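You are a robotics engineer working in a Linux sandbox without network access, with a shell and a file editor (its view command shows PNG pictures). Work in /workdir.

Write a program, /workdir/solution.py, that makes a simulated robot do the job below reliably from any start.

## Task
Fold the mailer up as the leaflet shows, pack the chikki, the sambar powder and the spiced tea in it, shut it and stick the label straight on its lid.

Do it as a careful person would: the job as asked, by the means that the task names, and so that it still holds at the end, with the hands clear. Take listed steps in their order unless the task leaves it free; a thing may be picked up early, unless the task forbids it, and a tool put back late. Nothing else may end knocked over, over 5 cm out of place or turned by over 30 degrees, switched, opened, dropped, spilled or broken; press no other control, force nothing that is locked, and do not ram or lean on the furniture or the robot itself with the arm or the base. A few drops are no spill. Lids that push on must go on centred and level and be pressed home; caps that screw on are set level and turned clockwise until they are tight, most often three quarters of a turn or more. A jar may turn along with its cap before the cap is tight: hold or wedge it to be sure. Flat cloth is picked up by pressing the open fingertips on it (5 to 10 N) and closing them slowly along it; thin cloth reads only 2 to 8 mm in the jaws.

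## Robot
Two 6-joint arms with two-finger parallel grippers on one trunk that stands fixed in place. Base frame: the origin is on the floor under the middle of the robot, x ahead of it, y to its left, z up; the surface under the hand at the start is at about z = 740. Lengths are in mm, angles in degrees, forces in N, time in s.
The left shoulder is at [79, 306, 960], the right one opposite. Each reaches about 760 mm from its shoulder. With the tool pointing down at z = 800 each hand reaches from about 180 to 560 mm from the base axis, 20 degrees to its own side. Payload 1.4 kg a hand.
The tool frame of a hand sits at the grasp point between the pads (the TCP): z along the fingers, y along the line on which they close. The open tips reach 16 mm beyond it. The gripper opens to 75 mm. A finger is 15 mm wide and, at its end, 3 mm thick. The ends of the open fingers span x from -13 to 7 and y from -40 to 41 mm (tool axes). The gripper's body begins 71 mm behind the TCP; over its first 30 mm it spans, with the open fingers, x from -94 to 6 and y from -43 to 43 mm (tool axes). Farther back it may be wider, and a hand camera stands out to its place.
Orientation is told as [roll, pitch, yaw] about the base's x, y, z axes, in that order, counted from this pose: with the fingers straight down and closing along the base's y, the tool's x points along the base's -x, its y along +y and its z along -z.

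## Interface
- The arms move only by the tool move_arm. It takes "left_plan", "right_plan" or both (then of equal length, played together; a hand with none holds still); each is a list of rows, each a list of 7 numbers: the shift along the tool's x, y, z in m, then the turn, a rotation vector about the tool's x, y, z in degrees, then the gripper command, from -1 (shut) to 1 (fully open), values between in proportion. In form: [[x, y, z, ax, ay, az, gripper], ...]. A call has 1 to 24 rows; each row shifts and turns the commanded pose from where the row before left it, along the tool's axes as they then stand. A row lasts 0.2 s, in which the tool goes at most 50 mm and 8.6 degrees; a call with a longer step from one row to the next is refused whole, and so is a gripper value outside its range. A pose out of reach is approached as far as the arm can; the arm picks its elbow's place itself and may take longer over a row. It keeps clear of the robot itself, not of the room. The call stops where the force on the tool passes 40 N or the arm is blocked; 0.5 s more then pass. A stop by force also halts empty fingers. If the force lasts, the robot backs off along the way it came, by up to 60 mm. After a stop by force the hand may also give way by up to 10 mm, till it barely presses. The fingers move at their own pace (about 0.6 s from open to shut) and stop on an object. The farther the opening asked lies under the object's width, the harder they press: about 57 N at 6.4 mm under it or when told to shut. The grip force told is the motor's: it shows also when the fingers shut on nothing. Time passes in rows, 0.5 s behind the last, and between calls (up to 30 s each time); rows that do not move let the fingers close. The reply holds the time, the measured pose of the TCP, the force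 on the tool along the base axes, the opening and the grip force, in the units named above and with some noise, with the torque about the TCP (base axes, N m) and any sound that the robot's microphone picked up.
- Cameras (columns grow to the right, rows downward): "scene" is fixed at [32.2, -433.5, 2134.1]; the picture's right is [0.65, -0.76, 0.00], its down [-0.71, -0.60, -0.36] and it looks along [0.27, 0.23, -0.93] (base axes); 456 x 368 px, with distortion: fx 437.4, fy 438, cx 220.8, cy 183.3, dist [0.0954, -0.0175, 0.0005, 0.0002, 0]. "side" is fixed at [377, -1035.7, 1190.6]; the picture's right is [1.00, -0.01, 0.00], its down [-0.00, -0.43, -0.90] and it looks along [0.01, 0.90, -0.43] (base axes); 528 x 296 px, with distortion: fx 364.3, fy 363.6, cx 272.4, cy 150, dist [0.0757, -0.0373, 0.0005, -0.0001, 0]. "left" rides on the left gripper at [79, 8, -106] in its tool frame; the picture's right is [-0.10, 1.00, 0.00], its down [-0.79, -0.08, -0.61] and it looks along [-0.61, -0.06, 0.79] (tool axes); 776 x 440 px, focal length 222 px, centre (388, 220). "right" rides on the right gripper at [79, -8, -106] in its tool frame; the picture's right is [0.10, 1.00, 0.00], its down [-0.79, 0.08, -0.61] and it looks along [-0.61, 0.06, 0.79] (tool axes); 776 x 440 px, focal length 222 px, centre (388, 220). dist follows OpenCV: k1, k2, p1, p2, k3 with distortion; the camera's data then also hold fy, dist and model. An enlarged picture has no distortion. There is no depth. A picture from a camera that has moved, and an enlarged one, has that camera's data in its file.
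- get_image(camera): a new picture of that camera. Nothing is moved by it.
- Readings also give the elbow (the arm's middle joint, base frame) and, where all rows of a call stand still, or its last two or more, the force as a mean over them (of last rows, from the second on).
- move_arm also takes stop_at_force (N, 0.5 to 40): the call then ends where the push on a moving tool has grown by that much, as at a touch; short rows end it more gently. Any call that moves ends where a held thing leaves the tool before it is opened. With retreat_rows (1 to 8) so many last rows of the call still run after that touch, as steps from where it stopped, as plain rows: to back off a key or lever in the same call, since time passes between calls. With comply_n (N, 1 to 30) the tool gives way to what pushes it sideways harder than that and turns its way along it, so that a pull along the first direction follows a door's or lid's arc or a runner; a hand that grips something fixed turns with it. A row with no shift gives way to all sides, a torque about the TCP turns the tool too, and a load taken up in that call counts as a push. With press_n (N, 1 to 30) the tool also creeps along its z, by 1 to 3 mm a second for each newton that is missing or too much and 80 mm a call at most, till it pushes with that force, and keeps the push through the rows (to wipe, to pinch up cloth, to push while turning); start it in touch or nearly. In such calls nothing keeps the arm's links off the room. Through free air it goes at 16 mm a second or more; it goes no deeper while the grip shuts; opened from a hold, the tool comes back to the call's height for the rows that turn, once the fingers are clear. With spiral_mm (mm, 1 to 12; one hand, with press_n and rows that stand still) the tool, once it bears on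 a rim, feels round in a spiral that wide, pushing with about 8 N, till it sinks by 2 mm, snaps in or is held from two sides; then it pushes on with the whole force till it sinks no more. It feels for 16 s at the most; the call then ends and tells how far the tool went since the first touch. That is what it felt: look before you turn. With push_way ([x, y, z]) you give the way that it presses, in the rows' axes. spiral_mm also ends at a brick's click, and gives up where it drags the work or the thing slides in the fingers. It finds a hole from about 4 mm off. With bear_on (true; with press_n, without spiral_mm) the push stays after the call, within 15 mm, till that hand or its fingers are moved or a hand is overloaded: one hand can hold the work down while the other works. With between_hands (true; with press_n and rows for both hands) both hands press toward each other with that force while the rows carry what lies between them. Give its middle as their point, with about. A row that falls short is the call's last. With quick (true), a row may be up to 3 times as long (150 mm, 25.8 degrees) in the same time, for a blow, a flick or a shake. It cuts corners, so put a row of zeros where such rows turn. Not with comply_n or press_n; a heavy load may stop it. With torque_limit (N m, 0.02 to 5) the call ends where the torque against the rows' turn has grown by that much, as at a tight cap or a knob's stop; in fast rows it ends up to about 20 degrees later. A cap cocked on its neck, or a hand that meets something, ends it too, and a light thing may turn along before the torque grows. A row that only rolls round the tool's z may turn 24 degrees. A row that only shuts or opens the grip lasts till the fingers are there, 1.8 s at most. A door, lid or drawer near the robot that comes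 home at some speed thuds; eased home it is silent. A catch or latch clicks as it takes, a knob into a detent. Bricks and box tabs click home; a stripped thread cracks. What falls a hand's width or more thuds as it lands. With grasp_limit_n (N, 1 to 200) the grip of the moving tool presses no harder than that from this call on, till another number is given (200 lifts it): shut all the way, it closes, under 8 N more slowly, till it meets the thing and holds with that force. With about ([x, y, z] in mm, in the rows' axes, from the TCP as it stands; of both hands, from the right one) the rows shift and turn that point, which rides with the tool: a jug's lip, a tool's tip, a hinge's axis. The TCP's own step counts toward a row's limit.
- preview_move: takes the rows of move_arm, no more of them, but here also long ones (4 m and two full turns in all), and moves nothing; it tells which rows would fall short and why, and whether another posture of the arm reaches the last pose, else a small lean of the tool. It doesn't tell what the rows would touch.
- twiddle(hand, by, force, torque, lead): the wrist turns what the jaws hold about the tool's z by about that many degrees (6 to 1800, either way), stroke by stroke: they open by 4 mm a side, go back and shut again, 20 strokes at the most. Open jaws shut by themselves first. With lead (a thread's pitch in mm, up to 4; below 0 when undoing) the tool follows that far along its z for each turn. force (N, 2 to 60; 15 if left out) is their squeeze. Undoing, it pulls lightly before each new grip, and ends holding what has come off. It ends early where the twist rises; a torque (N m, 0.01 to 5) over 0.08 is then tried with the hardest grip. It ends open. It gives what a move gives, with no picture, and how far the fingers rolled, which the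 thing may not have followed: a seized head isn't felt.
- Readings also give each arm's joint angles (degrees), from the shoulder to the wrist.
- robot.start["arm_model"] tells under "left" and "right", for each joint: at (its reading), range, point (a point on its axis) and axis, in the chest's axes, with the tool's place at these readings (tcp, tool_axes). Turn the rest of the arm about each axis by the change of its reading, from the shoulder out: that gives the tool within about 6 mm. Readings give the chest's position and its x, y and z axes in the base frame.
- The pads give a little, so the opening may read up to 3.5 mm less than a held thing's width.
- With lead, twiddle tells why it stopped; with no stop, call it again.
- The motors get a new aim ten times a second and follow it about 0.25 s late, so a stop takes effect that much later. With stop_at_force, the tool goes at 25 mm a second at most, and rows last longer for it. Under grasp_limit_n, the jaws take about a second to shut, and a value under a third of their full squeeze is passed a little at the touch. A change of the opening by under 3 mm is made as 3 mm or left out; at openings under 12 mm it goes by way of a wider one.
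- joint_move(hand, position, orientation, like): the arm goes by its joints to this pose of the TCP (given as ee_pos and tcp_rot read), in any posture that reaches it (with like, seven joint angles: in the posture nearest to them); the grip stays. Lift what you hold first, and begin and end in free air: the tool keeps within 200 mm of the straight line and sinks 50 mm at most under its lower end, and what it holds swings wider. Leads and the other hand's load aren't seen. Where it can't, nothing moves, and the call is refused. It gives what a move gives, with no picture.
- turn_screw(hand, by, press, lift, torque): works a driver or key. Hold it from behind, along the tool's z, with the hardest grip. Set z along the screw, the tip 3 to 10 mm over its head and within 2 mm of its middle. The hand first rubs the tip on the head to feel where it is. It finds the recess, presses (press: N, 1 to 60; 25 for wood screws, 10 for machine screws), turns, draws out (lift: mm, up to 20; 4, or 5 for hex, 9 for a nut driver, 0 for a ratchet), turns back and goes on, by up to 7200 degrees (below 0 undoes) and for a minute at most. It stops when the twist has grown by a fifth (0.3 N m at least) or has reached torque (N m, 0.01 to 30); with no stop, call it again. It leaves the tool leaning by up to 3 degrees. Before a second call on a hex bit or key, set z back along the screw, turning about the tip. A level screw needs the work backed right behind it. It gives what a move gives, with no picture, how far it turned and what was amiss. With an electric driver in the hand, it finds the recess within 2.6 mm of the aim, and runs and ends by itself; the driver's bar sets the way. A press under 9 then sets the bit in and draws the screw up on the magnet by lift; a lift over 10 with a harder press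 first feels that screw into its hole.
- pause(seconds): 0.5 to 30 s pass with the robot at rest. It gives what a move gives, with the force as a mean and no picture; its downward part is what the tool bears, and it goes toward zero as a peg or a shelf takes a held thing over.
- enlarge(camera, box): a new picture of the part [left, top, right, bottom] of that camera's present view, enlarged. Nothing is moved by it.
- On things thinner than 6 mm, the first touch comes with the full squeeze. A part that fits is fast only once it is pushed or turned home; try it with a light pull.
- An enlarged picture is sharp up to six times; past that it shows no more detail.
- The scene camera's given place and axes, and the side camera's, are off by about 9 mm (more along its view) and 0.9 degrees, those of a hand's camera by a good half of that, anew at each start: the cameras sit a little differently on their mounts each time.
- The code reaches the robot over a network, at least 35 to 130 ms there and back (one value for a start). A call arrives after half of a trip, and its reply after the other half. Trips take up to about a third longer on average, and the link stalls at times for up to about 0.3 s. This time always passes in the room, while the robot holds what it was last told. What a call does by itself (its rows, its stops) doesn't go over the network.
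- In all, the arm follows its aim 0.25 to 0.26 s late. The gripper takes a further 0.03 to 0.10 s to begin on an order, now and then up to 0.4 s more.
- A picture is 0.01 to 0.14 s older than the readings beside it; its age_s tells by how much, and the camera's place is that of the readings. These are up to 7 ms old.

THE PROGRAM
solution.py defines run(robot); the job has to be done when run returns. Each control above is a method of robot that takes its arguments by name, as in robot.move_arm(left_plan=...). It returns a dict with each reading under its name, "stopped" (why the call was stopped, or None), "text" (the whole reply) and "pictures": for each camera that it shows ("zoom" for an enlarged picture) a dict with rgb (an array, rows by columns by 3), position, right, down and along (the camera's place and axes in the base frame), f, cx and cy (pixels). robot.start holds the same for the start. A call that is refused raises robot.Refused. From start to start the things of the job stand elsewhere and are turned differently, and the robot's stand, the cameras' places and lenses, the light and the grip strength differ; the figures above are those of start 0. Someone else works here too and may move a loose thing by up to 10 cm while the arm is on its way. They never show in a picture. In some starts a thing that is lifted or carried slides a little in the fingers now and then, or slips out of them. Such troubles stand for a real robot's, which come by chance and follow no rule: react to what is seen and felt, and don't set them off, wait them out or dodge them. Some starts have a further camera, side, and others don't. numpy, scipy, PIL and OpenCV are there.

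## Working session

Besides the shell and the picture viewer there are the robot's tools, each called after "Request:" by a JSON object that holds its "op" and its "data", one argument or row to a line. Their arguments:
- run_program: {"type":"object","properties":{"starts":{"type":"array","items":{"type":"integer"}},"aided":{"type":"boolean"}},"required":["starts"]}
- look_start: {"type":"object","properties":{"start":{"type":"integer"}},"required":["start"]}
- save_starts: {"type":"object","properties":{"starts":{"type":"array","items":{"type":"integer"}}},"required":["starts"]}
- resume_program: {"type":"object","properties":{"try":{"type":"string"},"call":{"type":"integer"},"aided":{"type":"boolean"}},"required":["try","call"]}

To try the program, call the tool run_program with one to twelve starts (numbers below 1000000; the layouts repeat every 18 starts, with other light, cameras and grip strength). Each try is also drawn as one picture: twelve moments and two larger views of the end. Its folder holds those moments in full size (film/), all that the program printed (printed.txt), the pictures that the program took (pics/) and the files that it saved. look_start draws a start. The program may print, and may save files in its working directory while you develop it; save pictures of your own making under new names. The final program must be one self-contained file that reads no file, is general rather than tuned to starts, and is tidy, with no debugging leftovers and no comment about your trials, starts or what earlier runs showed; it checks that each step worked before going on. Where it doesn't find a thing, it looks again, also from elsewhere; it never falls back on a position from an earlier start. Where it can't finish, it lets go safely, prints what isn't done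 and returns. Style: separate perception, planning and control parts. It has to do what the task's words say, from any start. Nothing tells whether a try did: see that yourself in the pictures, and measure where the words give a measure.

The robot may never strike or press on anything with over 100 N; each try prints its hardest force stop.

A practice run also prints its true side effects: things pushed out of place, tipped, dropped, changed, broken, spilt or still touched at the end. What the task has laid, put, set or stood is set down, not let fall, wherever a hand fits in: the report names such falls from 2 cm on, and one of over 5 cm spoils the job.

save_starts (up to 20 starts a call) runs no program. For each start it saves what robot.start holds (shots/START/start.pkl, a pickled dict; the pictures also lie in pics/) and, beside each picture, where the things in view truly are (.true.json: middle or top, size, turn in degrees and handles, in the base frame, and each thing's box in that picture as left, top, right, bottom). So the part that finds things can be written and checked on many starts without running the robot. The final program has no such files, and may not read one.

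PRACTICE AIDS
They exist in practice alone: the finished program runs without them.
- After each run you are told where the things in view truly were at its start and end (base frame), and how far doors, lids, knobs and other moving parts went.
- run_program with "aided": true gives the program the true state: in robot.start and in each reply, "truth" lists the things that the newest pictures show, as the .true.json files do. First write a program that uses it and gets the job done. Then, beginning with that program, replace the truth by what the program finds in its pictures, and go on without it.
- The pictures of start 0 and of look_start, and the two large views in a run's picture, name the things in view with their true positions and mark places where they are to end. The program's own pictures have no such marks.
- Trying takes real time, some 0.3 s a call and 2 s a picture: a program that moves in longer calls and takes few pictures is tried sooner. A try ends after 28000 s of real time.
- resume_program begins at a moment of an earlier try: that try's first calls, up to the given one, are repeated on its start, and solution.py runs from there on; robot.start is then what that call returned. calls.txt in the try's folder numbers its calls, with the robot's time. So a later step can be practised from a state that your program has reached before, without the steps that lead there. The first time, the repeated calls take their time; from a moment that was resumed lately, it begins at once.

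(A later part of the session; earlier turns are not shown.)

```bash
cd /workdir; cat parts/36_things.py parts/38_scene.py
```

```text
# ============================================================================
# Perception: the other things on the table
# ============================================================================

CARTONS = {"sambar powder": vec(85, 48, 22), "chikki": vec(90, 42, 18), "spiced tea": vec(70, 48, 22)}
FEEDER, LABEL = vec(120, 112, 73), vec(60, 90, 0)
LABEL_ON_FEEDER = pose((0, -40, 75))
CORNERS = np.array(list(itertools.product((-0.5, 0.5), (-0.5, 0.5), (0, 1))))
FACES = np.array([(0, 2, 3, 1), (4, 5, 7, 6), (0, 1, 5, 4), (2, 6, 7, 3), (0, 4, 6, 2), (1, 3, 7, 5)])


def flat_poses(places):
    """Poses of rows of x, y and yaw."""
    x, y, yaw = np.moveaxis(np.asarray(places, float), -1, 0)
    result = np.tile(np.eye(4), x.shape + (1, 1))
    result[..., 0, :], result[..., 1, :] = (np.stack(row, -1) for row in (
        (cosd(yaw), -sind(yaw), 0 * x, x), (sind(yaw), cosd(yaw), 0 * x, y)))
    return result


class Colours:
    """For each pixel of a view, from 0 to 1: how much it looks like each kind of thing."""

    def __init__(self, view, camera):
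        self.view, self.camera = view, camera
        self.relative = (view.rgb + 3) / np.float32(view.table + 3)
        red, green = np.moveaxis(tint(view.rgb) - tint(view.table), -1, 0)
        self.light = light = self.relative.mean(-1)
        self.like = {
            "sambar powder": step(red, 0.6, 0.95) * step(green - 0.7 * red, 0.25, 0),
            "chikki": step(green, 0.7, 1.1) * step(red, 0.85, 0.65) * step(red, -0.05, 0.1),
            "spiced tea": step(red, -0.2, -0.45) * step(green, -0.1, 0.1),
            "feeder": step(light, 0.85, 0.7) * step(green, -0.05, -0.11) * step(np.abs(red), 0.2, 0.1),
            "table": step(np.hypot(red, green), 0.16, 0.09) * step(light, 0.4, 0.6) * step(light, 1.55, 1.35),
            "card": view.cardness(view.rgb) * step(light, 0.35, 0.5),
            "paper": step(self.relative.min(-1), 1.15, 1.4)}
        self.open = np.pad(view.robot_depth[2:-2, 2:-2] > 1000, 2)

    def at(self, points, image):
        """An image's values where these points of the base frame show; 0 where they don't."""
        seen = apply(inverse(self.camera), points)
        return self.view.at(self.view.project(seen), np.float32(image)) * self.view.shows(seen)

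    def evidence(self, name):
        """Pixels speak for a thing by its colour, print filled in, and against it where the table or the card shows."""
        like = cv2.morphologyEx(np.float32(self.like[name]), cv2.MORPH_CLOSE, np.ones((7, 7)))
        return like - (1 - like) * np.maximum(self.like["table"], self.like["card"])

    def whiteness(self, frame):
        """Evidence for the label, judged by the lightest part of where it is believed to be."""
        light = self.relative.min(-1)
        white = np.percentile(self.at(apply(frame, LABEL * np.mgrid[-8:9, -8:9, :1].T / 16), light), 85)
        like = cv2.morphologyEx(np.float32(step(light / max(white, 0.8), 0.5, 0.8)), cv2.MORPH_CLOSE, np.ones((3, 3)))
        return 2 * np.maximum(like, binary_erosion(binary_fill_holes(like > 0.3), iterations=2)) - 1


class Outline:
    """Sums up the evidence in one picture within the outline of a box that is carried by the pose sought."""

    PARTS = (np.arange(20)[:, None] + 0.5) / 20

    def __init__(self, colours, evidence, size, offset=np.eye(4)):
        self.view, self.camera, self.corners = colours.view, colours.camera, apply(offset, CORNERS * size)
        self.sums = np.cumsum(np.float32(evidence * colours.open), 1)

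    def cover(self, frames):
        """For each pose: the evidence within the outline, summed along its rim, and the outline's area."""
        seen = inverse(self.camera) @ frames
        corners = self.corners @ np.swapaxes(seen[:, :3, :3], 1, 2) + seen[:, None, :3, 3]
        faces = self.view.project(corners)[:, FACES] - (0.5, 0)
        sides = np.roll(faces, -1, 2) - faces
        rims = self.view.at(faces[..., None, :] + sides[..., None, :] * self.PARTS, self.sums).mean(-1)
        areas = dot(faces[..., 0] + sides[..., 0] / 2, sides[..., 1])
        facing = (areas > 0) & (corners[..., 2] > 20).all(-1, keepdims=True)
        return dot(dot(rims, sides[..., 1]), facing), dot(areas, facing)


def fit_outlines(outlines, frame, shift, turn):
    """The pose, near this one and as level, that covers most evidence; that evidence; and its best share."""
    chance, middle, spread = np.random.default_rng(0), np.zeros((1, 3)), vec(shift, shift, turn)
    for _ in range(9):
        tries = np.vstack([middle, np.repeat(middle, 150 // len(middle), 0) + spread * chance.normal(size=(150, 3))])
        scores = sum(outline.cover(frame @ flat_poses(tries))[0] for outline in outlines)
        middle, spread = tries[np.argsort(-scores)[:5]], spread * 0.55
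    found = frame @ flat_poses(middle[:1])
    totals, areas = np.hstack([outline.cover(found) for outline in outlines])
    return found[0], totals.sum(), (totals / (areas + 30)).max()


def find_front_edge(sights, level):
    """The pose of the table's front edge, with x onto the table: there the dark floor ends and the top begins.

    Where no edge shows, the table reaches under the robot's body.
    """
    x, yaw = np.mgrid[90:400:3, -30:31]
    frames = pose((0, 0, level)) @ flat_poses(np.stack([x, 0 * x, yaw], -1))
    line, score = np.c_[np.zeros(41), np.linspace(-400, 400, 41), np.zeros(41)], 0
    for sight in sights:
        floor, top = (sight.at((line + EX * off) @ np.swapaxes(frames[..., :3, :3], -1, -2) + frames[..., None, :3, 3],
                               sight.light) for off in (-6, 6))
        score += (step(top / (floor + 1e-3), 1.3, 1.8) * (floor > 0)).sum(-1)
    return frames[np.unravel_index(score.argmax(), score.shape)] if score.max() > 20 else pose((150, 0, level))


class Ground:
    """The table top as a map, on which things are sought."""

    CELL, DEPTH = 6, 620
    GRID = np.mgrid[60:960:CELL, -750:750:CELL].transpose(1, 2, 0).astype(float)

    def __init__(self, sights, level):
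        """sights: the Colours of some views."""
        self.level, self.edge = level, find_front_edge(sights, level)
        self.points = np.insert(self.GRID, 2, level, -1)
        self.on_table = np.abs(self.inside(self.points) - self.DEPTH / 2) < self.DEPTH / 2
        seen = np.max([each.at(self.points, each.like["table"]) for each in sights], 0) * self.on_table
        bare = cv2.medianBlur(np.uint8(seen > 0.4), 5)
        self.bare = cv2.distanceTransform(np.pad(bare, 1), cv2.DIST_L2, 5)[1:-1, 1:-1] * self.CELL

    def cell(self, points):
        return np.int32(((points[..., :2] - self.GRID[0, 0]) / self.CELL + 0.5).clip(0, vec(*self.bare.shape) - 1))

    def inside(self, points):
        """How far behind the table's front edge these points lie."""
        return apply(inverse(self.edge), points)[..., 0]

    def spot(self, sights, name, height, width, near=None):
        """The place on the table that shows most of a thing's colour."""
        seen = sum(each.at(self.points + EZ * height, each.like[name]) for each in sights) * self.on_table
        if near is not None:
            seen *= np.linalg.norm(self.GRID - near[:2], axis=-1) < 170
        seen = cv2.GaussianBlur(seen, (0, 0), width / 3 / self.CELL)
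        return pose(self.points[np.unravel_index(seen.argmax(), seen.shape)])

    def carton(self, sights, name, near=None, tumbled=False):
        """A carton, lying flat or, if it has tumbled, maybe on its side; and how well it shows."""
        start, found = self.spot(sights, name, 18, 50, near), []
        for size in [CARTONS[name]] + [CARTONS[name][[0, 2, 1]]] * tumbled:
            outlines = [Outline(each, each.evidence(name), size) for each in sights]
            frame, total, share = fit_outlines(outlines, start, 8, 60)
            found.append((total * (0.9 if found else 1), Block(frame, size), share))
        return max(found, key=first)[1:]

    def feeder(self, sights, was=None):
        """The feeder's pose, with the label's free end toward its -y, and how well it shows.

        was: its former pose, if it can only have been shifted a little.
        """
        outlines = [Outline(each, each.evidence("feeder"), FEEDER) for each in sights]
        near = None if was is None else was[:3, 3]
        frame, _, share = fit_outlines(outlines, self.spot(sights, "feeder", 30, 130, near), 20, 40)
        labels = [Outline(each, 2 * each.like["paper"] - 1, LABEL, LABEL_ON_FEEDER) for each in sights]
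        turns = frame @ flat_poses([(0, 0, yaw) for yaw in (0, 90, 180, 270)])
        scores = sum(label.cover(turns)[0] for label in labels) if was is None else turns[:, :3, 0] @ was[:3, 0]
        return fit_outlines(outlines + labels, turns[scores.argmax()], 4, 3)[0], share

    def leaflet(self, sights, label):
        """The room that the leaflet takes up, leaning back from its foot; None if it isn't near."""
        white = np.zeros(self.GRID.shape[:2], bool)
        for each in sights:
            eye = each.camera[:3, 3]
            past_label = np.linalg.norm(np.cross(units(self.points - eye), label - eye), axis=-1) > 75
            white |= (each.at(self.points, each.like["paper"]) > 0.5) & past_label
        white &= (self.inside(self.points) > 300) & (np.abs(self.GRID[..., 1]) < 520)
        _, parts, stats, _ = cv2.connectedComponentsWithStats(np.uint8(white))
        points = self.GRID[np.isin(parts, 1 + np.flatnonzero(stats[1:, 4] > 150))]
        if len(points) < 100:
            return None
        feet = []
        for yaw in range(-40, 41, 2):
            local = points @ rot(EZ * yaw)[:2, :2]
            foot = local[local[:, 0] < np.percentile(local[:, 0], 0.5) + 15]
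            feet.append((len(foot), yaw, foot[:, 0].min(), foot[:, 1].min(), foot[:, 1].max()))
        _, yaw, x, low, high = max(feet)
        foot = pose(rotation=rot(EZ * yaw)) @ pose((x, (low + high) / 2, self.level), rot(EY * 20))
        return Block(foot @ pose((60, 0, 0)), (120, high - low + 20, 320))


def find_fingertips(views, expected):
    """Where the open fingers end in a hand's pictures: they alone are dark in all of them."""
    light = np.max([view.rgb[..., 0] / view.table[0] for view in views], 0)
    found = []
    for x, y in np.int32(expected):
        patch = cv2.resize(light[y - 25:y + 25, x - 30:x + 30], None, fx=4, fy=4)
        dark = np.uint8(patch < 0.6 * np.percentile(patch[-40:], 15) + 0.4 * np.percentile(patch[:60], 30))
        _, parts, stats, _ = cv2.connectedComponentsWithStats(dark)
        rows, columns = np.nonzero(parts == 1 + stats[1:, 4].argmax())
        tip = vec(columns[rows < rows.min() + 3].mean() + 0.5, rows.min())
        found.append(vec(x - 30, y - 25) + tip / 4 - 0.5)
    return np.array(found)


# ============================================================================
# Perception: the whole scene, kept up to date by looks
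# ============================================================================

class Shot:
    """A picture of a hand's camera, with the arm's posture at the time."""

    def __init__(self, picture, hand):
        self.view, self.hand = View(picture), hand
        self.q = hand.linkage.solve(camera_pose(picture) @ inverse(hand.errors.mount))[0]

    def camera(self):
        return self.hand.errors.true_tcp(self.q) @ self.hand.errors.true_mount()

    def colours(self):
        return Colours(self.view, self.camera())


class Scene:
    """The mailer's pose and crease angles, the other things, and the arms' own errors."""

    def __init__(self, robot, hands):
        self.robot, self.hands = robot, hands
        self.belief = Belief([hand.errors for hand in hands])
        self.frame, self.angles, self.palettes = np.eye(4), {}, {}
        self.ground = self.feeder = self.leaflet = self.label = None
        self.surveyed, self.label_margin = False, 10
        self.cartons, self.packed = {}, set()  # the blocks of those on the table; the names of those in the box
        self.doubts = {}  # for each side wall whose tabs weren't heard to click, the shape that it may spring to
        self.place_mailer(pose((400, 40, 740), rot(EZ * -90)), 300, 90)

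    def fixed(self):
        """The blocks that stay where they are: the feeder with its label's free end, then the leaflet."""
        if self.feeder is None:
            return []
        size = FEEDER + (4, 34, 4) + self.label_margin * vec(0.6, 1, 0.8)
        feeder = Block(self.feeder @ pose((0, -15 - self.label_margin / 2, 0)), size)
        return [feeder, self.leaflet] if self.leaflet else [feeder]

    def blocks(self, but=None):
        return self.fixed() + [block for name, block in self.cartons.items() if name != but]

    def neighbours(self, name):
        """The blocks round a carton, with the room under the label's free end left open."""
        label = Block(self.feeder @ LABEL_ON_FEEDER @ pose((0, 0, -8)), LABEL + (14, 14, 16))
        return [Block(self.feeder, FEEDER + 4), label] + self.blocks(but=name)[1:]

    def publish(self):
        self.frame[:] = self.belief.frame
        self.angles.update(self.belief.angles)
        for hand in self.hands:
            hand.rebase()

    def place_mailer(self, frame, shift, turn):
        self.belief.assume([0, 1, 3], [*frame[:2, 3], heading(frame[:, 0])], [shift, shift, turn])
        self.publish()

    def expect(self, angles, spread, shift=2.0):
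        """Takes in what a manoeuvre should have done, and that it may have shifted the mailer."""
        for name, angle in angles.items():
            self.belief.expect(name, angle, spread)
        self.belief.loosen(shift, shift / 2.5)
        self.publish()

    def lock(self, angles):
        for name, angle in angles.items():
            self.belief.lock(name, angle)
        self.publish()

    def expect_lid(self, back, slope, others):
        """Takes in what a hand that holds the lid tells: roughly the back wall's angle, better the lid's own slope."""
        belief, indices = self.belief, [self.belief.index(name) for name in ("back", "lid")]
        belief.assume(indices, [back, slope - back], [8, 10])
        belief.observe(lambda: vec(belief.values[indices].sum()), vec(slope), 3.0, indices)
        self.expect(others, 4, 1.5)

    def snap(self, hand):
        shot = Shot(self.robot.get_image(camera=hand.name)["pictures"][hand.name], hand)
        view, hand.q = shot.view, shot.q
        self.belief.new_posture(hand.errors, shot.q)
        into_view = inverse(shot.camera())
        for each in self.hands:
            view.hide(apply(into_view, each.balls()), RADII)
        if hand in self.palettes:
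            view.table, view.card = self.palettes[hand]
        else:
            seen = apply(into_view, np.mgrid[300:600:8, -450:450:8, 740:741].reshape(3, -1).T)
            view.learn_table(view.at(view.project(seen[view.shows(seen)])))
        return shot

    # ---- the mailer

    def trial(self, shot, start, prepare, rounds=8, scatter=None):
        """A fit from a changed belief: its evidence, its quality, its number of edge points, and its state."""
        belief = self.belief
        belief.values[:], belief.covariance = start[0], start[1].copy()
        prepare()
        fit = Fit(belief, shot.view, shot.hand.errors, shot.camera)
        fit.learn_card()
        if scatter is not None:
            fit.scatter(scatter)
        fit.refine(1 if scatter is None else 0.6, rounds)
        matches = fit.sketch().matches()
        fit.accept()
        return ((matches - 0.4).sum(), matches.sum() / (len(matches) + 5), len(matches),
                (belief.values.copy(), belief.covariance))

    def fit(self, shot, guesses=()):
        """Fits the mailer to a shot; tells whether it was found, or None if too little of it should show.

        guesses: other crease angles that a manoeuvre may have left, if it failed.
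        """
        belief, chance = self.belief, np.random.default_rng(0)
        start = belief.values.copy(), belief.covariance.copy()

        def suppose(guess):
            for name, angle in guess.items():
                belief.expect(name, angle, 8)

        def loosen():
            local = belief.part[shot.hand.errors][Errors.LOCAL]
            belief.loosen(5, 1.5, 6)
            belief.covariance[local, local] += vec(0.5, 0.5, 0.5, 2, 2, 2) ** 2

        def seek():
            search = Fit(belief, shot.view, shot.hand.errors, shot.camera)
            belief.assume([0, 1, 3], search.locate(belief.values[3] + np.r_[-36:37:4], 130), [12, 12, 4])

        _, quality, count, state = best = self.trial(shot, start, lambda: None)
        if guesses:
            other = max((self.trial(shot, start, lambda: suppose(guess)) for guess in guesses), key=first)
            _, quality, count, state = other if other[0] > best[0] + 4 and other[1] > best[1] + 0.01 else best
        for index, prepare in enumerate([loosen, seek] + [loosen] * 6):
            if quality > (0.55 if index else 0.68) or count < 30:
                break
            _, better, points, found = self.trial(shot, start, prepare, 14, chance if index > 1 else None)
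            if better - 0.12 > quality and points > count / 2:
                quality, state = better - 0.12, found
        belief.values[:], belief.covariance = state if quality > 0.38 else start
        self.publish()
        return None if count < 60 and quality <= 0.38 else bool(quality > 0.38)

    def seek_mailer(self, shots, yaws, reach):
        """Finds the mailer anew in shots from above; tells whether it did."""
        belief = self.belief
        start = belief.values.copy(), belief.covariance.copy()
        for lead in shots:
            belief.values[:], belief.covariance = start[0], start[1].copy()
            place = Fit(belief, lead.view, lead.hand.errors, lead.camera).locate(yaws, reach)
            belief.assume([0, 1, 3], place, [25, 25, 5])
            if all(self.fit(shot) for shot in sorted(shots, key=lambda shot: shot is not lead)):
                for shot in shots:
                    self.palettes.setdefault(shot.hand, (shot.view.table, shot.view.card))
                return True
        belief.values[:], belief.covariance = start
        self.publish()
        return False

    def look(self, hand, guesses=()):
        """Brings all up to date from a hand's camera; tells as fit does."""
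        self.shot = shot = self.snap(hand)
        self.belief.loosen(0.3, 0.1, 1.2)
        both = [{**self.doubts[1], **self.doubts[-1], "back": 72}] if len(self.doubts) > 1 else []
        found = self.fit(shot, [*guesses, *self.doubts.values(), *both])
        if self.ground is not None:
            self.watch_things(shot.colours())
        return found

    def learn_fingertips(self, hand, shots):
        """Sets a camera's place on its hand right by where the open fingertips show."""
        view, tips = shots[0].view, [(5.7, side * 39.5, 16) for side in SIDES]

        def pixels():
            return view.project(apply(inverse(hand.errors.true_mount()), tips)).ravel()

        seen = find_fingertips([shot.view for shot in shots], pixels().reshape(2, 2)).ravel()
        off = (seen - pixels()).reshape(2, 2)
        if np.abs(off[0] - off[1]).max() < 9:
            self.belief.observe(pixels, seen, 0.7, self.belief.part[hand.errors][Errors.MOUNT])
            self.publish()

    # ---- the other things

    def find_things(self, shots, names):
        """Maps the table, and finds the feeder, the leaflet and these cartons; tells what it didn't find."""
        sights, missing = [shot.colours() for shot in shots], []
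        self.ground = Ground(sights, self.frame[2, 3])
        self.feeder, share = self.ground.feeder(sights)
        self.leaflet = self.ground.leaflet(sights, (self.feeder @ LABEL_ON_FEEDER)[:3, 3])
        for name in names:
            if not self.find_carton(sights, name):
                missing.append(name)
        return missing if share > 0.2 else missing + ["label"]

    def shows_in_box(self, sight, name):
        """Whether a carton's colour is seen through the opening of the folded box."""
        opening = apply(self.frame, np.mgrid[-80:81:4, -48:49:4, 58:59].reshape(3, -1).T)
        folded = min(self.angles["outer", side] for side in SIDES) > 80
        return folded and sight.at(opening, sight.like[name]).mean() > 0.015

    def find_carton(self, sights, name, near=None, tumbled=False):
        if any(self.shows_in_box(sight, name) for sight in sights):
            self.packed.add(name)
            self.cartons.pop(name, None)
            return True
        block, share = self.ground.carton(sights, name, near, tumbled)
        if share > 0.22:
            self.cartons[name] = block
        return share > 0.22

    def watch_things(self, sight):
        """Seeks each thing anew where bare table shows in its place."""
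        def gone(block):
            spots = apply(block.frame, (CORNERS * (0.5, 0.5, 0) + EZ * 0.7) * block.size)
            return sight.at(spots, sight.like["table"]).mean() > 0.4

        for name, block in list(self.cartons.items()):
            if gone(block):
                self.find_carton([sight], name, block.frame[:3, 3])
        if gone(Block(self.feeder, FEEDER)):
            frame, share = self.ground.feeder([sight], self.feeder)
            self.feeder = frame if share > 0.35 else self.feeder

    def sharpen_carton(self, name):
        """Fits a carton to the last shot, which is from near by; tells whether it shows there."""
        sight, block = self.shot.colours(), self.cartons[name]
        frame, _, share = fit_outlines([Outline(sight, sight.evidence(name), block.size)], block.frame, 8, 12)
        if share > 0.3:
            self.cartons[name] = Block(frame, block.size)
        return share > 0.3

    def find_label(self, frame, shift=6, turn=5):
        """The pose of the label, lying flat near this one, in the last shot; and how well it shows."""
        sight = self.shot.colours()
        found, _, share = fit_outlines([Outline(sight, sight.whiteness(frame), LABEL)], frame, shift, turn)
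        return found, share
```

```bash
cd /workdir; cat parts/55_crew.py parts/50_control.py
```

```text
# ============================================================================
# Control: what the two hands do in any step
# ============================================================================

VIEWS = [(310, 150, 0), (360, 300, 18), (400, 130, 25), (300, 400, 5)]  # x, y and pitch of the hands for an overview


class Trouble(Exception):
    """Something in a step didn't go as planned."""


class Unfinished(Exception):
    """A step couldn't be done."""


def require(condition, trouble):
    if not condition:
        raise Trouble(trouble)


class Crew:
    """The two hands at the mailer. Their aims are given in its frame."""

    def __init__(self, robot):
        self.robot, self.motion = robot, Motion(robot)
        self.left, self.right = self.hands = self.motion.hands
        self.scene = Scene(robot, self.hands)
        self.frame, self.angles = self.scene.frame, self.scene.angles
        self.before, self.guesses = {}, []  # the mailer's shape before the present manoeuvre, and some it may leave
        self.place = self.needed = None  # where the mailer is to lie, and the balls of the arms at work there
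        self.depth = 95  # how far behind the table's edge it has to lie
        self.immovable = set()  # the cartons that couldn't be moved aside
        self.carry = self.stick = None  # the manoeuvre of a hand that holds a carton, or the label
        self.doubts = self.scene.doubts

    def other(self, hand):
        return self.right if hand is self.left else self.left

    def local(self, thing):
        """A pose or an aim of the base frame in the mailer's."""
        return thing.into(inverse(self.frame)) if isinstance(thing, Aim) else inverse(self.frame) @ thing

    def here(self, hand):
        """The aim that a hand stands at, without its push."""
        return self.local(hand.aim).moved(-hand.trim).pressing(0)

    def miss(self, hand, aim):
        return apply(self.local(hand.tcp), aim.on) - aim.place

    def wait(self, seconds):
        self.motion.take(self.robot.pause(seconds=seconds))

    # ---- moving

    def go(self, hand, *aims, gain=0.0, may_stop=False, **options):
        """Goes through some aims; a share of what the last is missed by is made up for from then on."""
        way = [aim.moved(hand.trim).into(self.frame) for aim in aims]
        gap = arm_gap(self.other(hand).balls(), np.array([hand.balls_at(aim) for aim in way[::-3]]))
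        require(may_stop or gap > -5, "the arms would meet")
        stop = self.motion.go(hand, way, **options)
        require(may_stop or not stop, stop)
        hand.trim = (hand.trim - gain * self.miss(hand, aims[-1])).clip(-16, 16) * (not stop)
        return stop

    def strain(self, hand, *aims):
        """As go; but it is no trouble if the arm can't give all of the push. Tells whether it couldn't."""
        stop = self.go(hand, *aims, may_stop=True)
        require(not stop or "blocked" in stop, stop)
        return bool(stop)

    def insist(self, hand, *aims, **options):
        """As go; but where the fingers only lose touch with something, it starts again. Tells of other stops."""
        for _ in range(3):
            trim = hand.trim
            stop = self.go(hand, *aims, may_stop=True, **options)
            if not stop or "left the tool" not in stop:
                return stop
            hand.trim = trim
        return None

    def ease_off(self, hand, *aims, **options):
        """Goes back through some aims, and on the way stops making up for what was missed."""
        trim, hand.trim = hand.trim, np.zeros(3)
        self.go(hand, *[aim.moved(trim * part) for aim, part in zip(aims, np.linspace(1, 0, len(aims)))], **options)

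    def together(self, ways, step=20, turn=5):
        """Both hands go through as many aims each, in step."""
        rows, last = {hand: [] for hand in ways}, {hand: hand.aim for hand in ways}
        for goals in zip(*ways.values()):
            goals = {hand: goal.moved(hand.trim).into(self.frame) for hand, goal in zip(ways, goals)}
            count = max(len(spaced(last[hand], [goal], step, turn)) for hand, goal in goals.items())
            for hand, goal in goals.items():
                rows[hand] += [last[hand].toward(goal, (i + 1) / count) for i in range(count)]
            last = goals
        stop = self.motion.play(rows)
        require(not stop, stop)

    def grip(self, hand, aim, least=1.0, rows=4, **options):
        """Shuts the fingers, which must stop on something."""
        self.go(hand, *[aim] * rows, **options)
        require(hand.gap > least, "the fingers shut on nothing")

    def swing(self, hand, aim, make_way=True):
        """Goes to an aim through free air, round whatever is in the way."""
        self.release(hand)
        goal, other = aim.into(self.frame), self.other(hand)
        if make_way:
            self.make_way(other, hand.balls_at(goal))
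        room = Room(self.frame, self.angles, self.scene.blocks(), other.balls())
        way, _ = route(room, hand.errors, hand.aim_q, hand.errors.reading_for(goal.tcp)[0],
                       max(goal.gap, hand.gap), hand.load)
        hand.trim = np.zeros(3)
        options = {"grasp_limit_n": 200} if hand.load is None else {}
        stop = self.motion.travel(hand, way, goal, **options) or self.motion.resync(hand)
        require(not stop, stop)

    def make_way(self, hand, balls):
        if hand.hold is None and arm_gap(hand.balls(), balls) < 40:
            self.park(hand, balls)

    def park(self, hand, balls=None, frames=()):
        """Takes a hand to its own side of the mailer, from where its camera sees it.

        There it is clear of some balls, and of the mailer in some further poses.
        """
        (x, y), balls = self.frame[:2, 3], self.other(hand).balls() if balls is None else balls
        rooms = [Room(frame, self.angles, self.scene.blocks(), balls) for frame in (self.frame, *frames)]
        aims = [Aim((np.clip(x - 10, 320, 400), hand.sign * (np.clip(hand.sign * y + 230, 200, 400) + out), 875 + up),
                    rot(EX * hand.sign * -15) @ stance(90 * hand.sign), 75 if hand.load is None else 0)
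                for out, up in ((0, 0), (60, 30), (130, 50), (220, 60), (300, 60))]
        self.swing(hand, self.local(roomiest(hand, aims, rooms)), make_way=False)

    # ---- looking

    def look(self, hand, guesses=()):
        require(self.scene.look(hand, guesses) is not False, "the mailer isn't where it was")

    def approach(self, hand, aim):
        """Swings to an aim, given as a function, and looks; again if what it depends on has moved."""
        for _ in range(3):
            goal = aim().into(self.frame)
            self.swing(hand, aim())
            self.look(hand)
            if np.linalg.norm(aim().into(self.frame).place - goal.place) < 15:
                return
        raise Trouble("the mailer keeps moving")

    def inspect(self, hand, expected, spread=8, failures=(), if_gone=None):
        """Looks at what a manoeuvre has done to some creases; from farther off too if they don't show.

        failures: other angles that it may have left; if_gone: what to do first if the mailer isn't in its place.
        """
        self.scene.expect(expected, spread)
        self.motion.resync(hand)
        found = self.scene.look(hand, failures)
        if found is False and if_gone:
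            if_gone()
        if not found or min(map(self.scene.belief.spread, expected)) > 0.6 * spread:
            self.park(hand)
            self.look(hand, failures)

    def short_of(self, expected):
        """Shapes that the present manoeuvre leaves if it does nothing, too little or too much."""
        return between(self.before, expected, (0, 0.35, 0.7, 1.3))

    def overview(self, x, y, pitch):
        """Shots of both cameras from high above the table."""
        for hand in self.hands:
            goal = Aim((x, hand.sign * y, 988), rot(EY * -pitch) @ FINGERS_DOWN, 75 if hand.load is None else 0)
            self.swing(hand, self.local(goal), make_way=False)
        return [self.scene.snap(hand) for hand in self.hands]

    # ---- holding the mailer

    def choose(self, manoeuvre, other_arm=None):
        ease = manoeuvre.choose(self.frame, self.scene.blocks(), other_arm)
        require(ease > -0.7, "there is no room for the hand")
        return ease

    def engage(self, manoeuvre, holder=None, force=17, other_arm=None):
        """Readies a manoeuvre: its hand is freed, and the other one holds the mailer or keeps out of the way."""
        self.choose(manoeuvre, other_arm)
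        self.release(manoeuvre.hand)
        other, sweep, shapes = self.other(manoeuvre.hand), manoeuvre.sweep(self.frame), manoeuvre.shapes()
        self.before, self.guesses = dict(self.angles), []
        if holder is None:
            self.release(other)
            self.make_way(other, sweep)
        elif not self.still_holds(holder, sweep, shapes):
            self.release(other)
            holder.changes = shapes
            self.choose(holder, sweep)
            self.take_hold(holder, force)
        self.guesses = between(self.angles, shapes[-1], np.linspace(0, 1, 7))
        return manoeuvre

    def still_holds(self, holder, sweep, shapes):
        """Whether a hand holds the mailer in this way already, and can stay through a manoeuvre."""
        hand = holder.hand
        rooms = [Room(self.frame, {**self.angles, **shape}, (), sweep, holder.touched) for shape in shapes]
        return (type(hand.hold) is type(holder) and hand.hold.touched == holder.touched
                and all(min(room.eases(hand.balls(), holder.working).values()) > 0.5 for room in rooms))

    def take_hold(self, holder, force):
        take = {Press: self.press, Straddle: self.straddle, EarGrip: self.hold_ear, WallGrip: self.hold_wall}
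        take[type(holder)](holder.hand, holder, force)
        holder.hand.hold = holder

    def press(self, hand, press, force):
        aim = press.aim()
        if aim.place[2] > 10:
            self.approach(hand, lambda: aim.backed(35))
        else:
            self.swing(hand, aim.backed(35))
        self.go(hand, aim.moved(EZ * 8), gain=0.8)
        self.go(hand, aim, aim.pressing(force), step=4)

    def straddle(self, hand, straddle, force):
        self.approach(hand, lambda: straddle.aim(-45, 115, 75))
        self.go(hand, straddle.aim(-45, 40, 75), step=30)
        self.go(hand, straddle.aim(-50, 8, 75), straddle.aim(-52, 0, 75, 3), step=8)
        self.go(hand, straddle.aim(-57, 0, 30, 3), *[straddle.aim(-59, 0, 0, 3)] * 3, straddle.aim(-59, 0, 0, force),
                step=15)
        require(hand.gap > 1, "the fingers shut on nothing")
        self.scene.expect({"base": 0}, 1, 6)

    def hold_ear(self, hand, grip, force):
        self.approach(hand, lambda: grip.aim(22, 50))
        self.go(hand, grip.aim(22, 30), gain=0.8)
        self.go(hand, grip.aim(22), gain=0.5)
        self.grip(hand, grip.aim(0))
        way = zip(np.linspace(self.angles[grip.wall], grip.UPRIGHT, 6), np.linspace(3, force, 6))
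        self.go(hand, *[grip.aim(0, 0, {grip.wall: angle}).pressing(share) for angle, share in way])
        self.scene.expect({grip.wall: grip.UPRIGHT}, 4)

    def keep_upright(self, hand):
        """If a hand holds an ear, turns it till the other hand's camera shows that ear's wall upright."""
        grip = hand.hold
        for _ in range(3 * isinstance(grip, EarGrip)):
            off = grip.UPRIGHT - self.angles[grip.wall]
            if abs(off) < 1.3:
                return
            self.go(hand, self.local(hand.aim).moved(-hand.trim).into(PANELS[grip.wall].bend(off)))
            self.scene.expect({grip.wall: grip.UPRIGHT}, 3, 1)
            self.look(self.other(hand))

    def hold_wall(self, hand, grip, force):
        self.approach(hand, lambda: grip.aim(32, 50))
        self.go(hand, grip.aim(32, 32), gain=0.8)
        self.go(hand, grip.aim(32), gain=0.5)
        self.grip(hand, grip.aim(0), 5)
        self.go(hand, grip.aim(0).pressing(force))

    def release(self, hand):
        if hand.hold is not None:
            self.withdraw(hand, hand.hold.leeway)

    def withdraw(self, hand, distance):
        """Ends a hand's push, lets go of the mailer if it grips it, and draws back along its fingers."""
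        aim, hand.hold = self.here(hand), None
        way = [aim]
        if hand.load is None and 1 < hand.gap < 70 and (hand.gap < 15 or hand.gap > aim.gap + 0.8):
            aim = aim.but(gap=min(hand.gap + 22, 75))
            way += [aim] * 3
        self.insist(hand, *way, aim.moved(EZ * 2), aim.moved(EZ * 5), aim.moved(EZ * 5).backed(distance))

    # ---- checking

    def attempt(self, what, action):
        try:
            action()
        except Trouble as trouble:
            print(f"{what}: {trouble}")
            self.recover()

    def ensure(self, what, done, action, tries=3, enough=None):
        """Acts till a step is seen to be done. If it never is, goes on only if what was reached is enough."""
        for _ in range(tries):
            if done():
                return
            self.attempt(what, action)
        if not (enough or done)():
            raise Unfinished(what)

    def stand_clear(self):
        """Takes both hands off whatever they touch, and to the sides."""
        for hand in sorted(self.hands, key=lambda each: each.hold is not None):
            room = Room(self.frame, self.angles, self.scene.blocks())
            if hand.hold is not None or room.gap(hand.balls()) < 12:
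                self.withdraw(hand, 70)
        for hand in self.hands:
            try:
                self.park(hand)
            except Trouble:
                self.withdraw(hand, 50)

    def recover(self):
        """Stands clear, and looks at the mailer afresh."""
        self.stand_clear()
        self.scene.belief.loosen(10, 4, 8)
        if not all([self.scene.look(hand, self.guesses) for hand in self.hands]):
            try:
                self.scene.seek_mailer(self.overview(*VIEWS[0]), self.scene.belief.values[3] + np.r_[-60:61:4], 200)
            except Trouble:
                self.stand_clear()
# ============================================================================
# Control: the arms
# ============================================================================

def spaced(start, aims, step, turn):
    """The way through some aims, cut into rows of at most this step and turn."""
    rows = []
    for goal in aims:
        change = difference(start.tcp, goal.tcp)
        count = max(np.linalg.norm(change[:3]) / step, np.linalg.norm(change[3:]) / turn,
                    np.linalg.norm(goal.push - start.push) / 2.5, abs(goal.gap - start.gap) / max(step, 8), 0.1)
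        count = int(np.ceil(count))
        rows += [start.toward(goal, (i + 1) / count) for i in range(count)]
        start = goal
    return rows


class Hand:
    """One arm: what it reads, what it was told, and where its fingers truly are."""

    FRICTION = vec(0.15, 0.4, 0.35, 0.2, 0.22, 0.15)  # how far each joint trails its command
    STIFFNESS = vec(80, 80, 80, 11, 11, 11) * 1000 * np.pi / 180  # N mm a degree

    def __init__(self, name, start):
        self.name, self.sign = name, 1 if name == "left" else -1
        self.linkage = Linkage(start["arm_model"][name], np.array(start["chest position"]))
        self.read(start)
        self.errors = Errors(self.linkage, inverse(self.reading) @ camera_pose(start["pictures"][name]))
        self.restart(self.gap)
        self.trim = np.zeros(3)  # added to its aims, against what it was found to miss them by
        self.hold = self.load = None  # how it holds the mailer; points of what it carries, in the tool's frame

    def read(self, reply):
        self.reading = read_pose(reply[self.name + "_ee_pos"], reply[self.name + "_tcp_rot"])
        self.q = self.linkage.solve(self.reading)[0]
        self.gap, self.squeeze = reply[self.name + "_finger_gap"], reply[self.name + "_grip_force"]

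    def restart(self, gap):
        """Takes the measured pose as the commanded one."""
        tcp = self.tcp
        self.aim = Aim(tcp[:3, 3], tcp[:3, :3], gap, (0, 0, 0))
        self.command, self.aim_q, self.lead, self.behind = self.reading, self.q, np.zeros(6), False

    def rebase(self):
        """Puts the aim where the standing command truly leads, after the errors have been estimated anew."""
        tcp = self.errors.true_tcp(self.aim_q)
        self.aim = self.aim.but(place=apply(tcp, self.aim.on), rotation=tcp[:3, :3])

    @property
    def tcp(self):
        return self.errors.true_tcp(self.q)

    def camera(self):
        return self.tcp @ self.errors.true_mount()

    def balls(self):
        return arm_balls(self.errors, self.q, self.gap)

    def balls_at(self, aim):
        return arm_balls(self.errors, self.errors.reading_for(aim.tcp)[0], aim.gap)

    def margin(self, aim):
        return self.errors.reading_for(aim.tcp)[1]

    def row(self, aim):
        """The row that reaches an aim: each joint leads by its friction and by its share of the push."""
        q = self.linkage.within_range(self.errors.reading_for(aim.tcp)[0], aim.on)
        self.lead = np.clip(self.lead + 3 * (q - self.aim_q), -self.FRICTION, self.FRICTION)
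        _, points, axes = self.linkage.chain(q)
        strain = np.cross(axes, aim.place - points) @ aim.push / self.STIFFNESS
        limits = self.linkage.LIMITS
        command = self.linkage.forward(np.clip(q + self.lead + strain, limits[:, 0] + 0.7, limits[:, 1] - 0.7))
        step = difference(self.command, command)
        excess = max(np.linalg.norm(step[:3]) / 49, np.linalg.norm(step[3:]) / 8.4, 1)
        step, self.behind = step / excess, excess > 1
        self.command, self.aim, self.aim_q = self.command @ nudge(step), aim, q
        return [*(step[:3] / 1000).tolist(), *step[3:].tolist(), float(np.clip(aim.gap / 37.5 - 1, -1, 1))]


class Motion:
    """Moves the hands along ways given as aims in the base frame."""

    def __init__(self, robot):
        self.robot = robot
        self.left, self.right = Hand("left", robot.start), Hand("right", robot.start)
        self.hands = (self.left, self.right)
        self.reply, self.clicks = robot.start, 0

    def take(self, reply):
        for hand in self.hands:
            hand.read(reply)
        self.clicks += sum(line.count("click") for line in reply["text"].splitlines() if "heard" in line)
        self.reply = reply
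        return reply

    def play(self, ways, **options):
        """Plays rows for one hand or both; tells why it stopped, if it did."""
        length = max(len(way) for way in ways.values())
        for start in range(0, length, 24):
            plans = {}
            for hand, way in ways.items():
                rows = (way + [way[-1]] * length)[start:min(length, start + 24)]
                plans[hand.name + "_plan"] = [hand.row(aim) for aim in rows]
            reply = self.take(self.robot.move_arm(**plans, **options))
            if reply["stopped"] or "now the measured one" in reply["text"]:
                self.start_over(self.hands if reply["stopped"] else ways, ways)
                return reply["stopped"] or "a pose was out of reach"
        if any(hand.behind for hand in ways):
            return self.play({hand: [hand.aim] * 3 for hand in ways}, **options)
        return None

    def start_over(self, stopped, moving):
        """After a stop the commands are the measured poses; an idle hand that holds the mailer pushes again."""
        holding = {hand: hand.aim for hand in stopped if hand.hold is not None and hand not in moving}
        for hand in stopped:
            hand.restart(hand.aim.gap)
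        if holding and not any(hand.hold for hand in moving):
            self.play({hand: spaced(hand.aim, [aim], 20, 5) for hand, aim in holding.items()})

    def go(self, hand, aims, step=35, turn=6, **options):
        return self.play({hand: spaced(hand.aim, aims, step, turn)}, **options)

    def travel(self, hand, postures, aim, **options):
        """Goes through these postures by the joints, so that the wrist never meets its stops, and ends at an aim."""
        frames = [hand.errors.true_tcp(q) for q in joint_way([hand.aim_q] + postures, 10)[:-1]]
        gaps = np.interp(np.linspace(0, 1, len(frames)), (0.3, 0.7), (hand.aim.gap, aim.gap))
        way = [Aim(frame[:3, 3], frame[:3, :3], gap, (0, 0, 0)) for frame, gap in zip(frames, gaps)]
        return self.go(hand, way + [aim], 45, 8, **options)

    def resync(self, hand):
        """Where the robot has led a hand off its way, takes it to the commanded pose; it must be in free air."""
        off = difference(hand.reading, hand.command)
        if np.linalg.norm(off[:3]) > 9 or np.linalg.norm(off[3:]) > 4:
            try:
                self.take(self.robot.joint_move(hand=hand.name, position=hand.command[:3, 3].tolist(),
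                                                orientation=[float(a) for a in told_angles(hand.command)]))
            except self.robot.Refused:
                hand.restart(hand.aim.gap)
                return "the arm doesn't get to its aim"
        return self.reply["stopped"]
```

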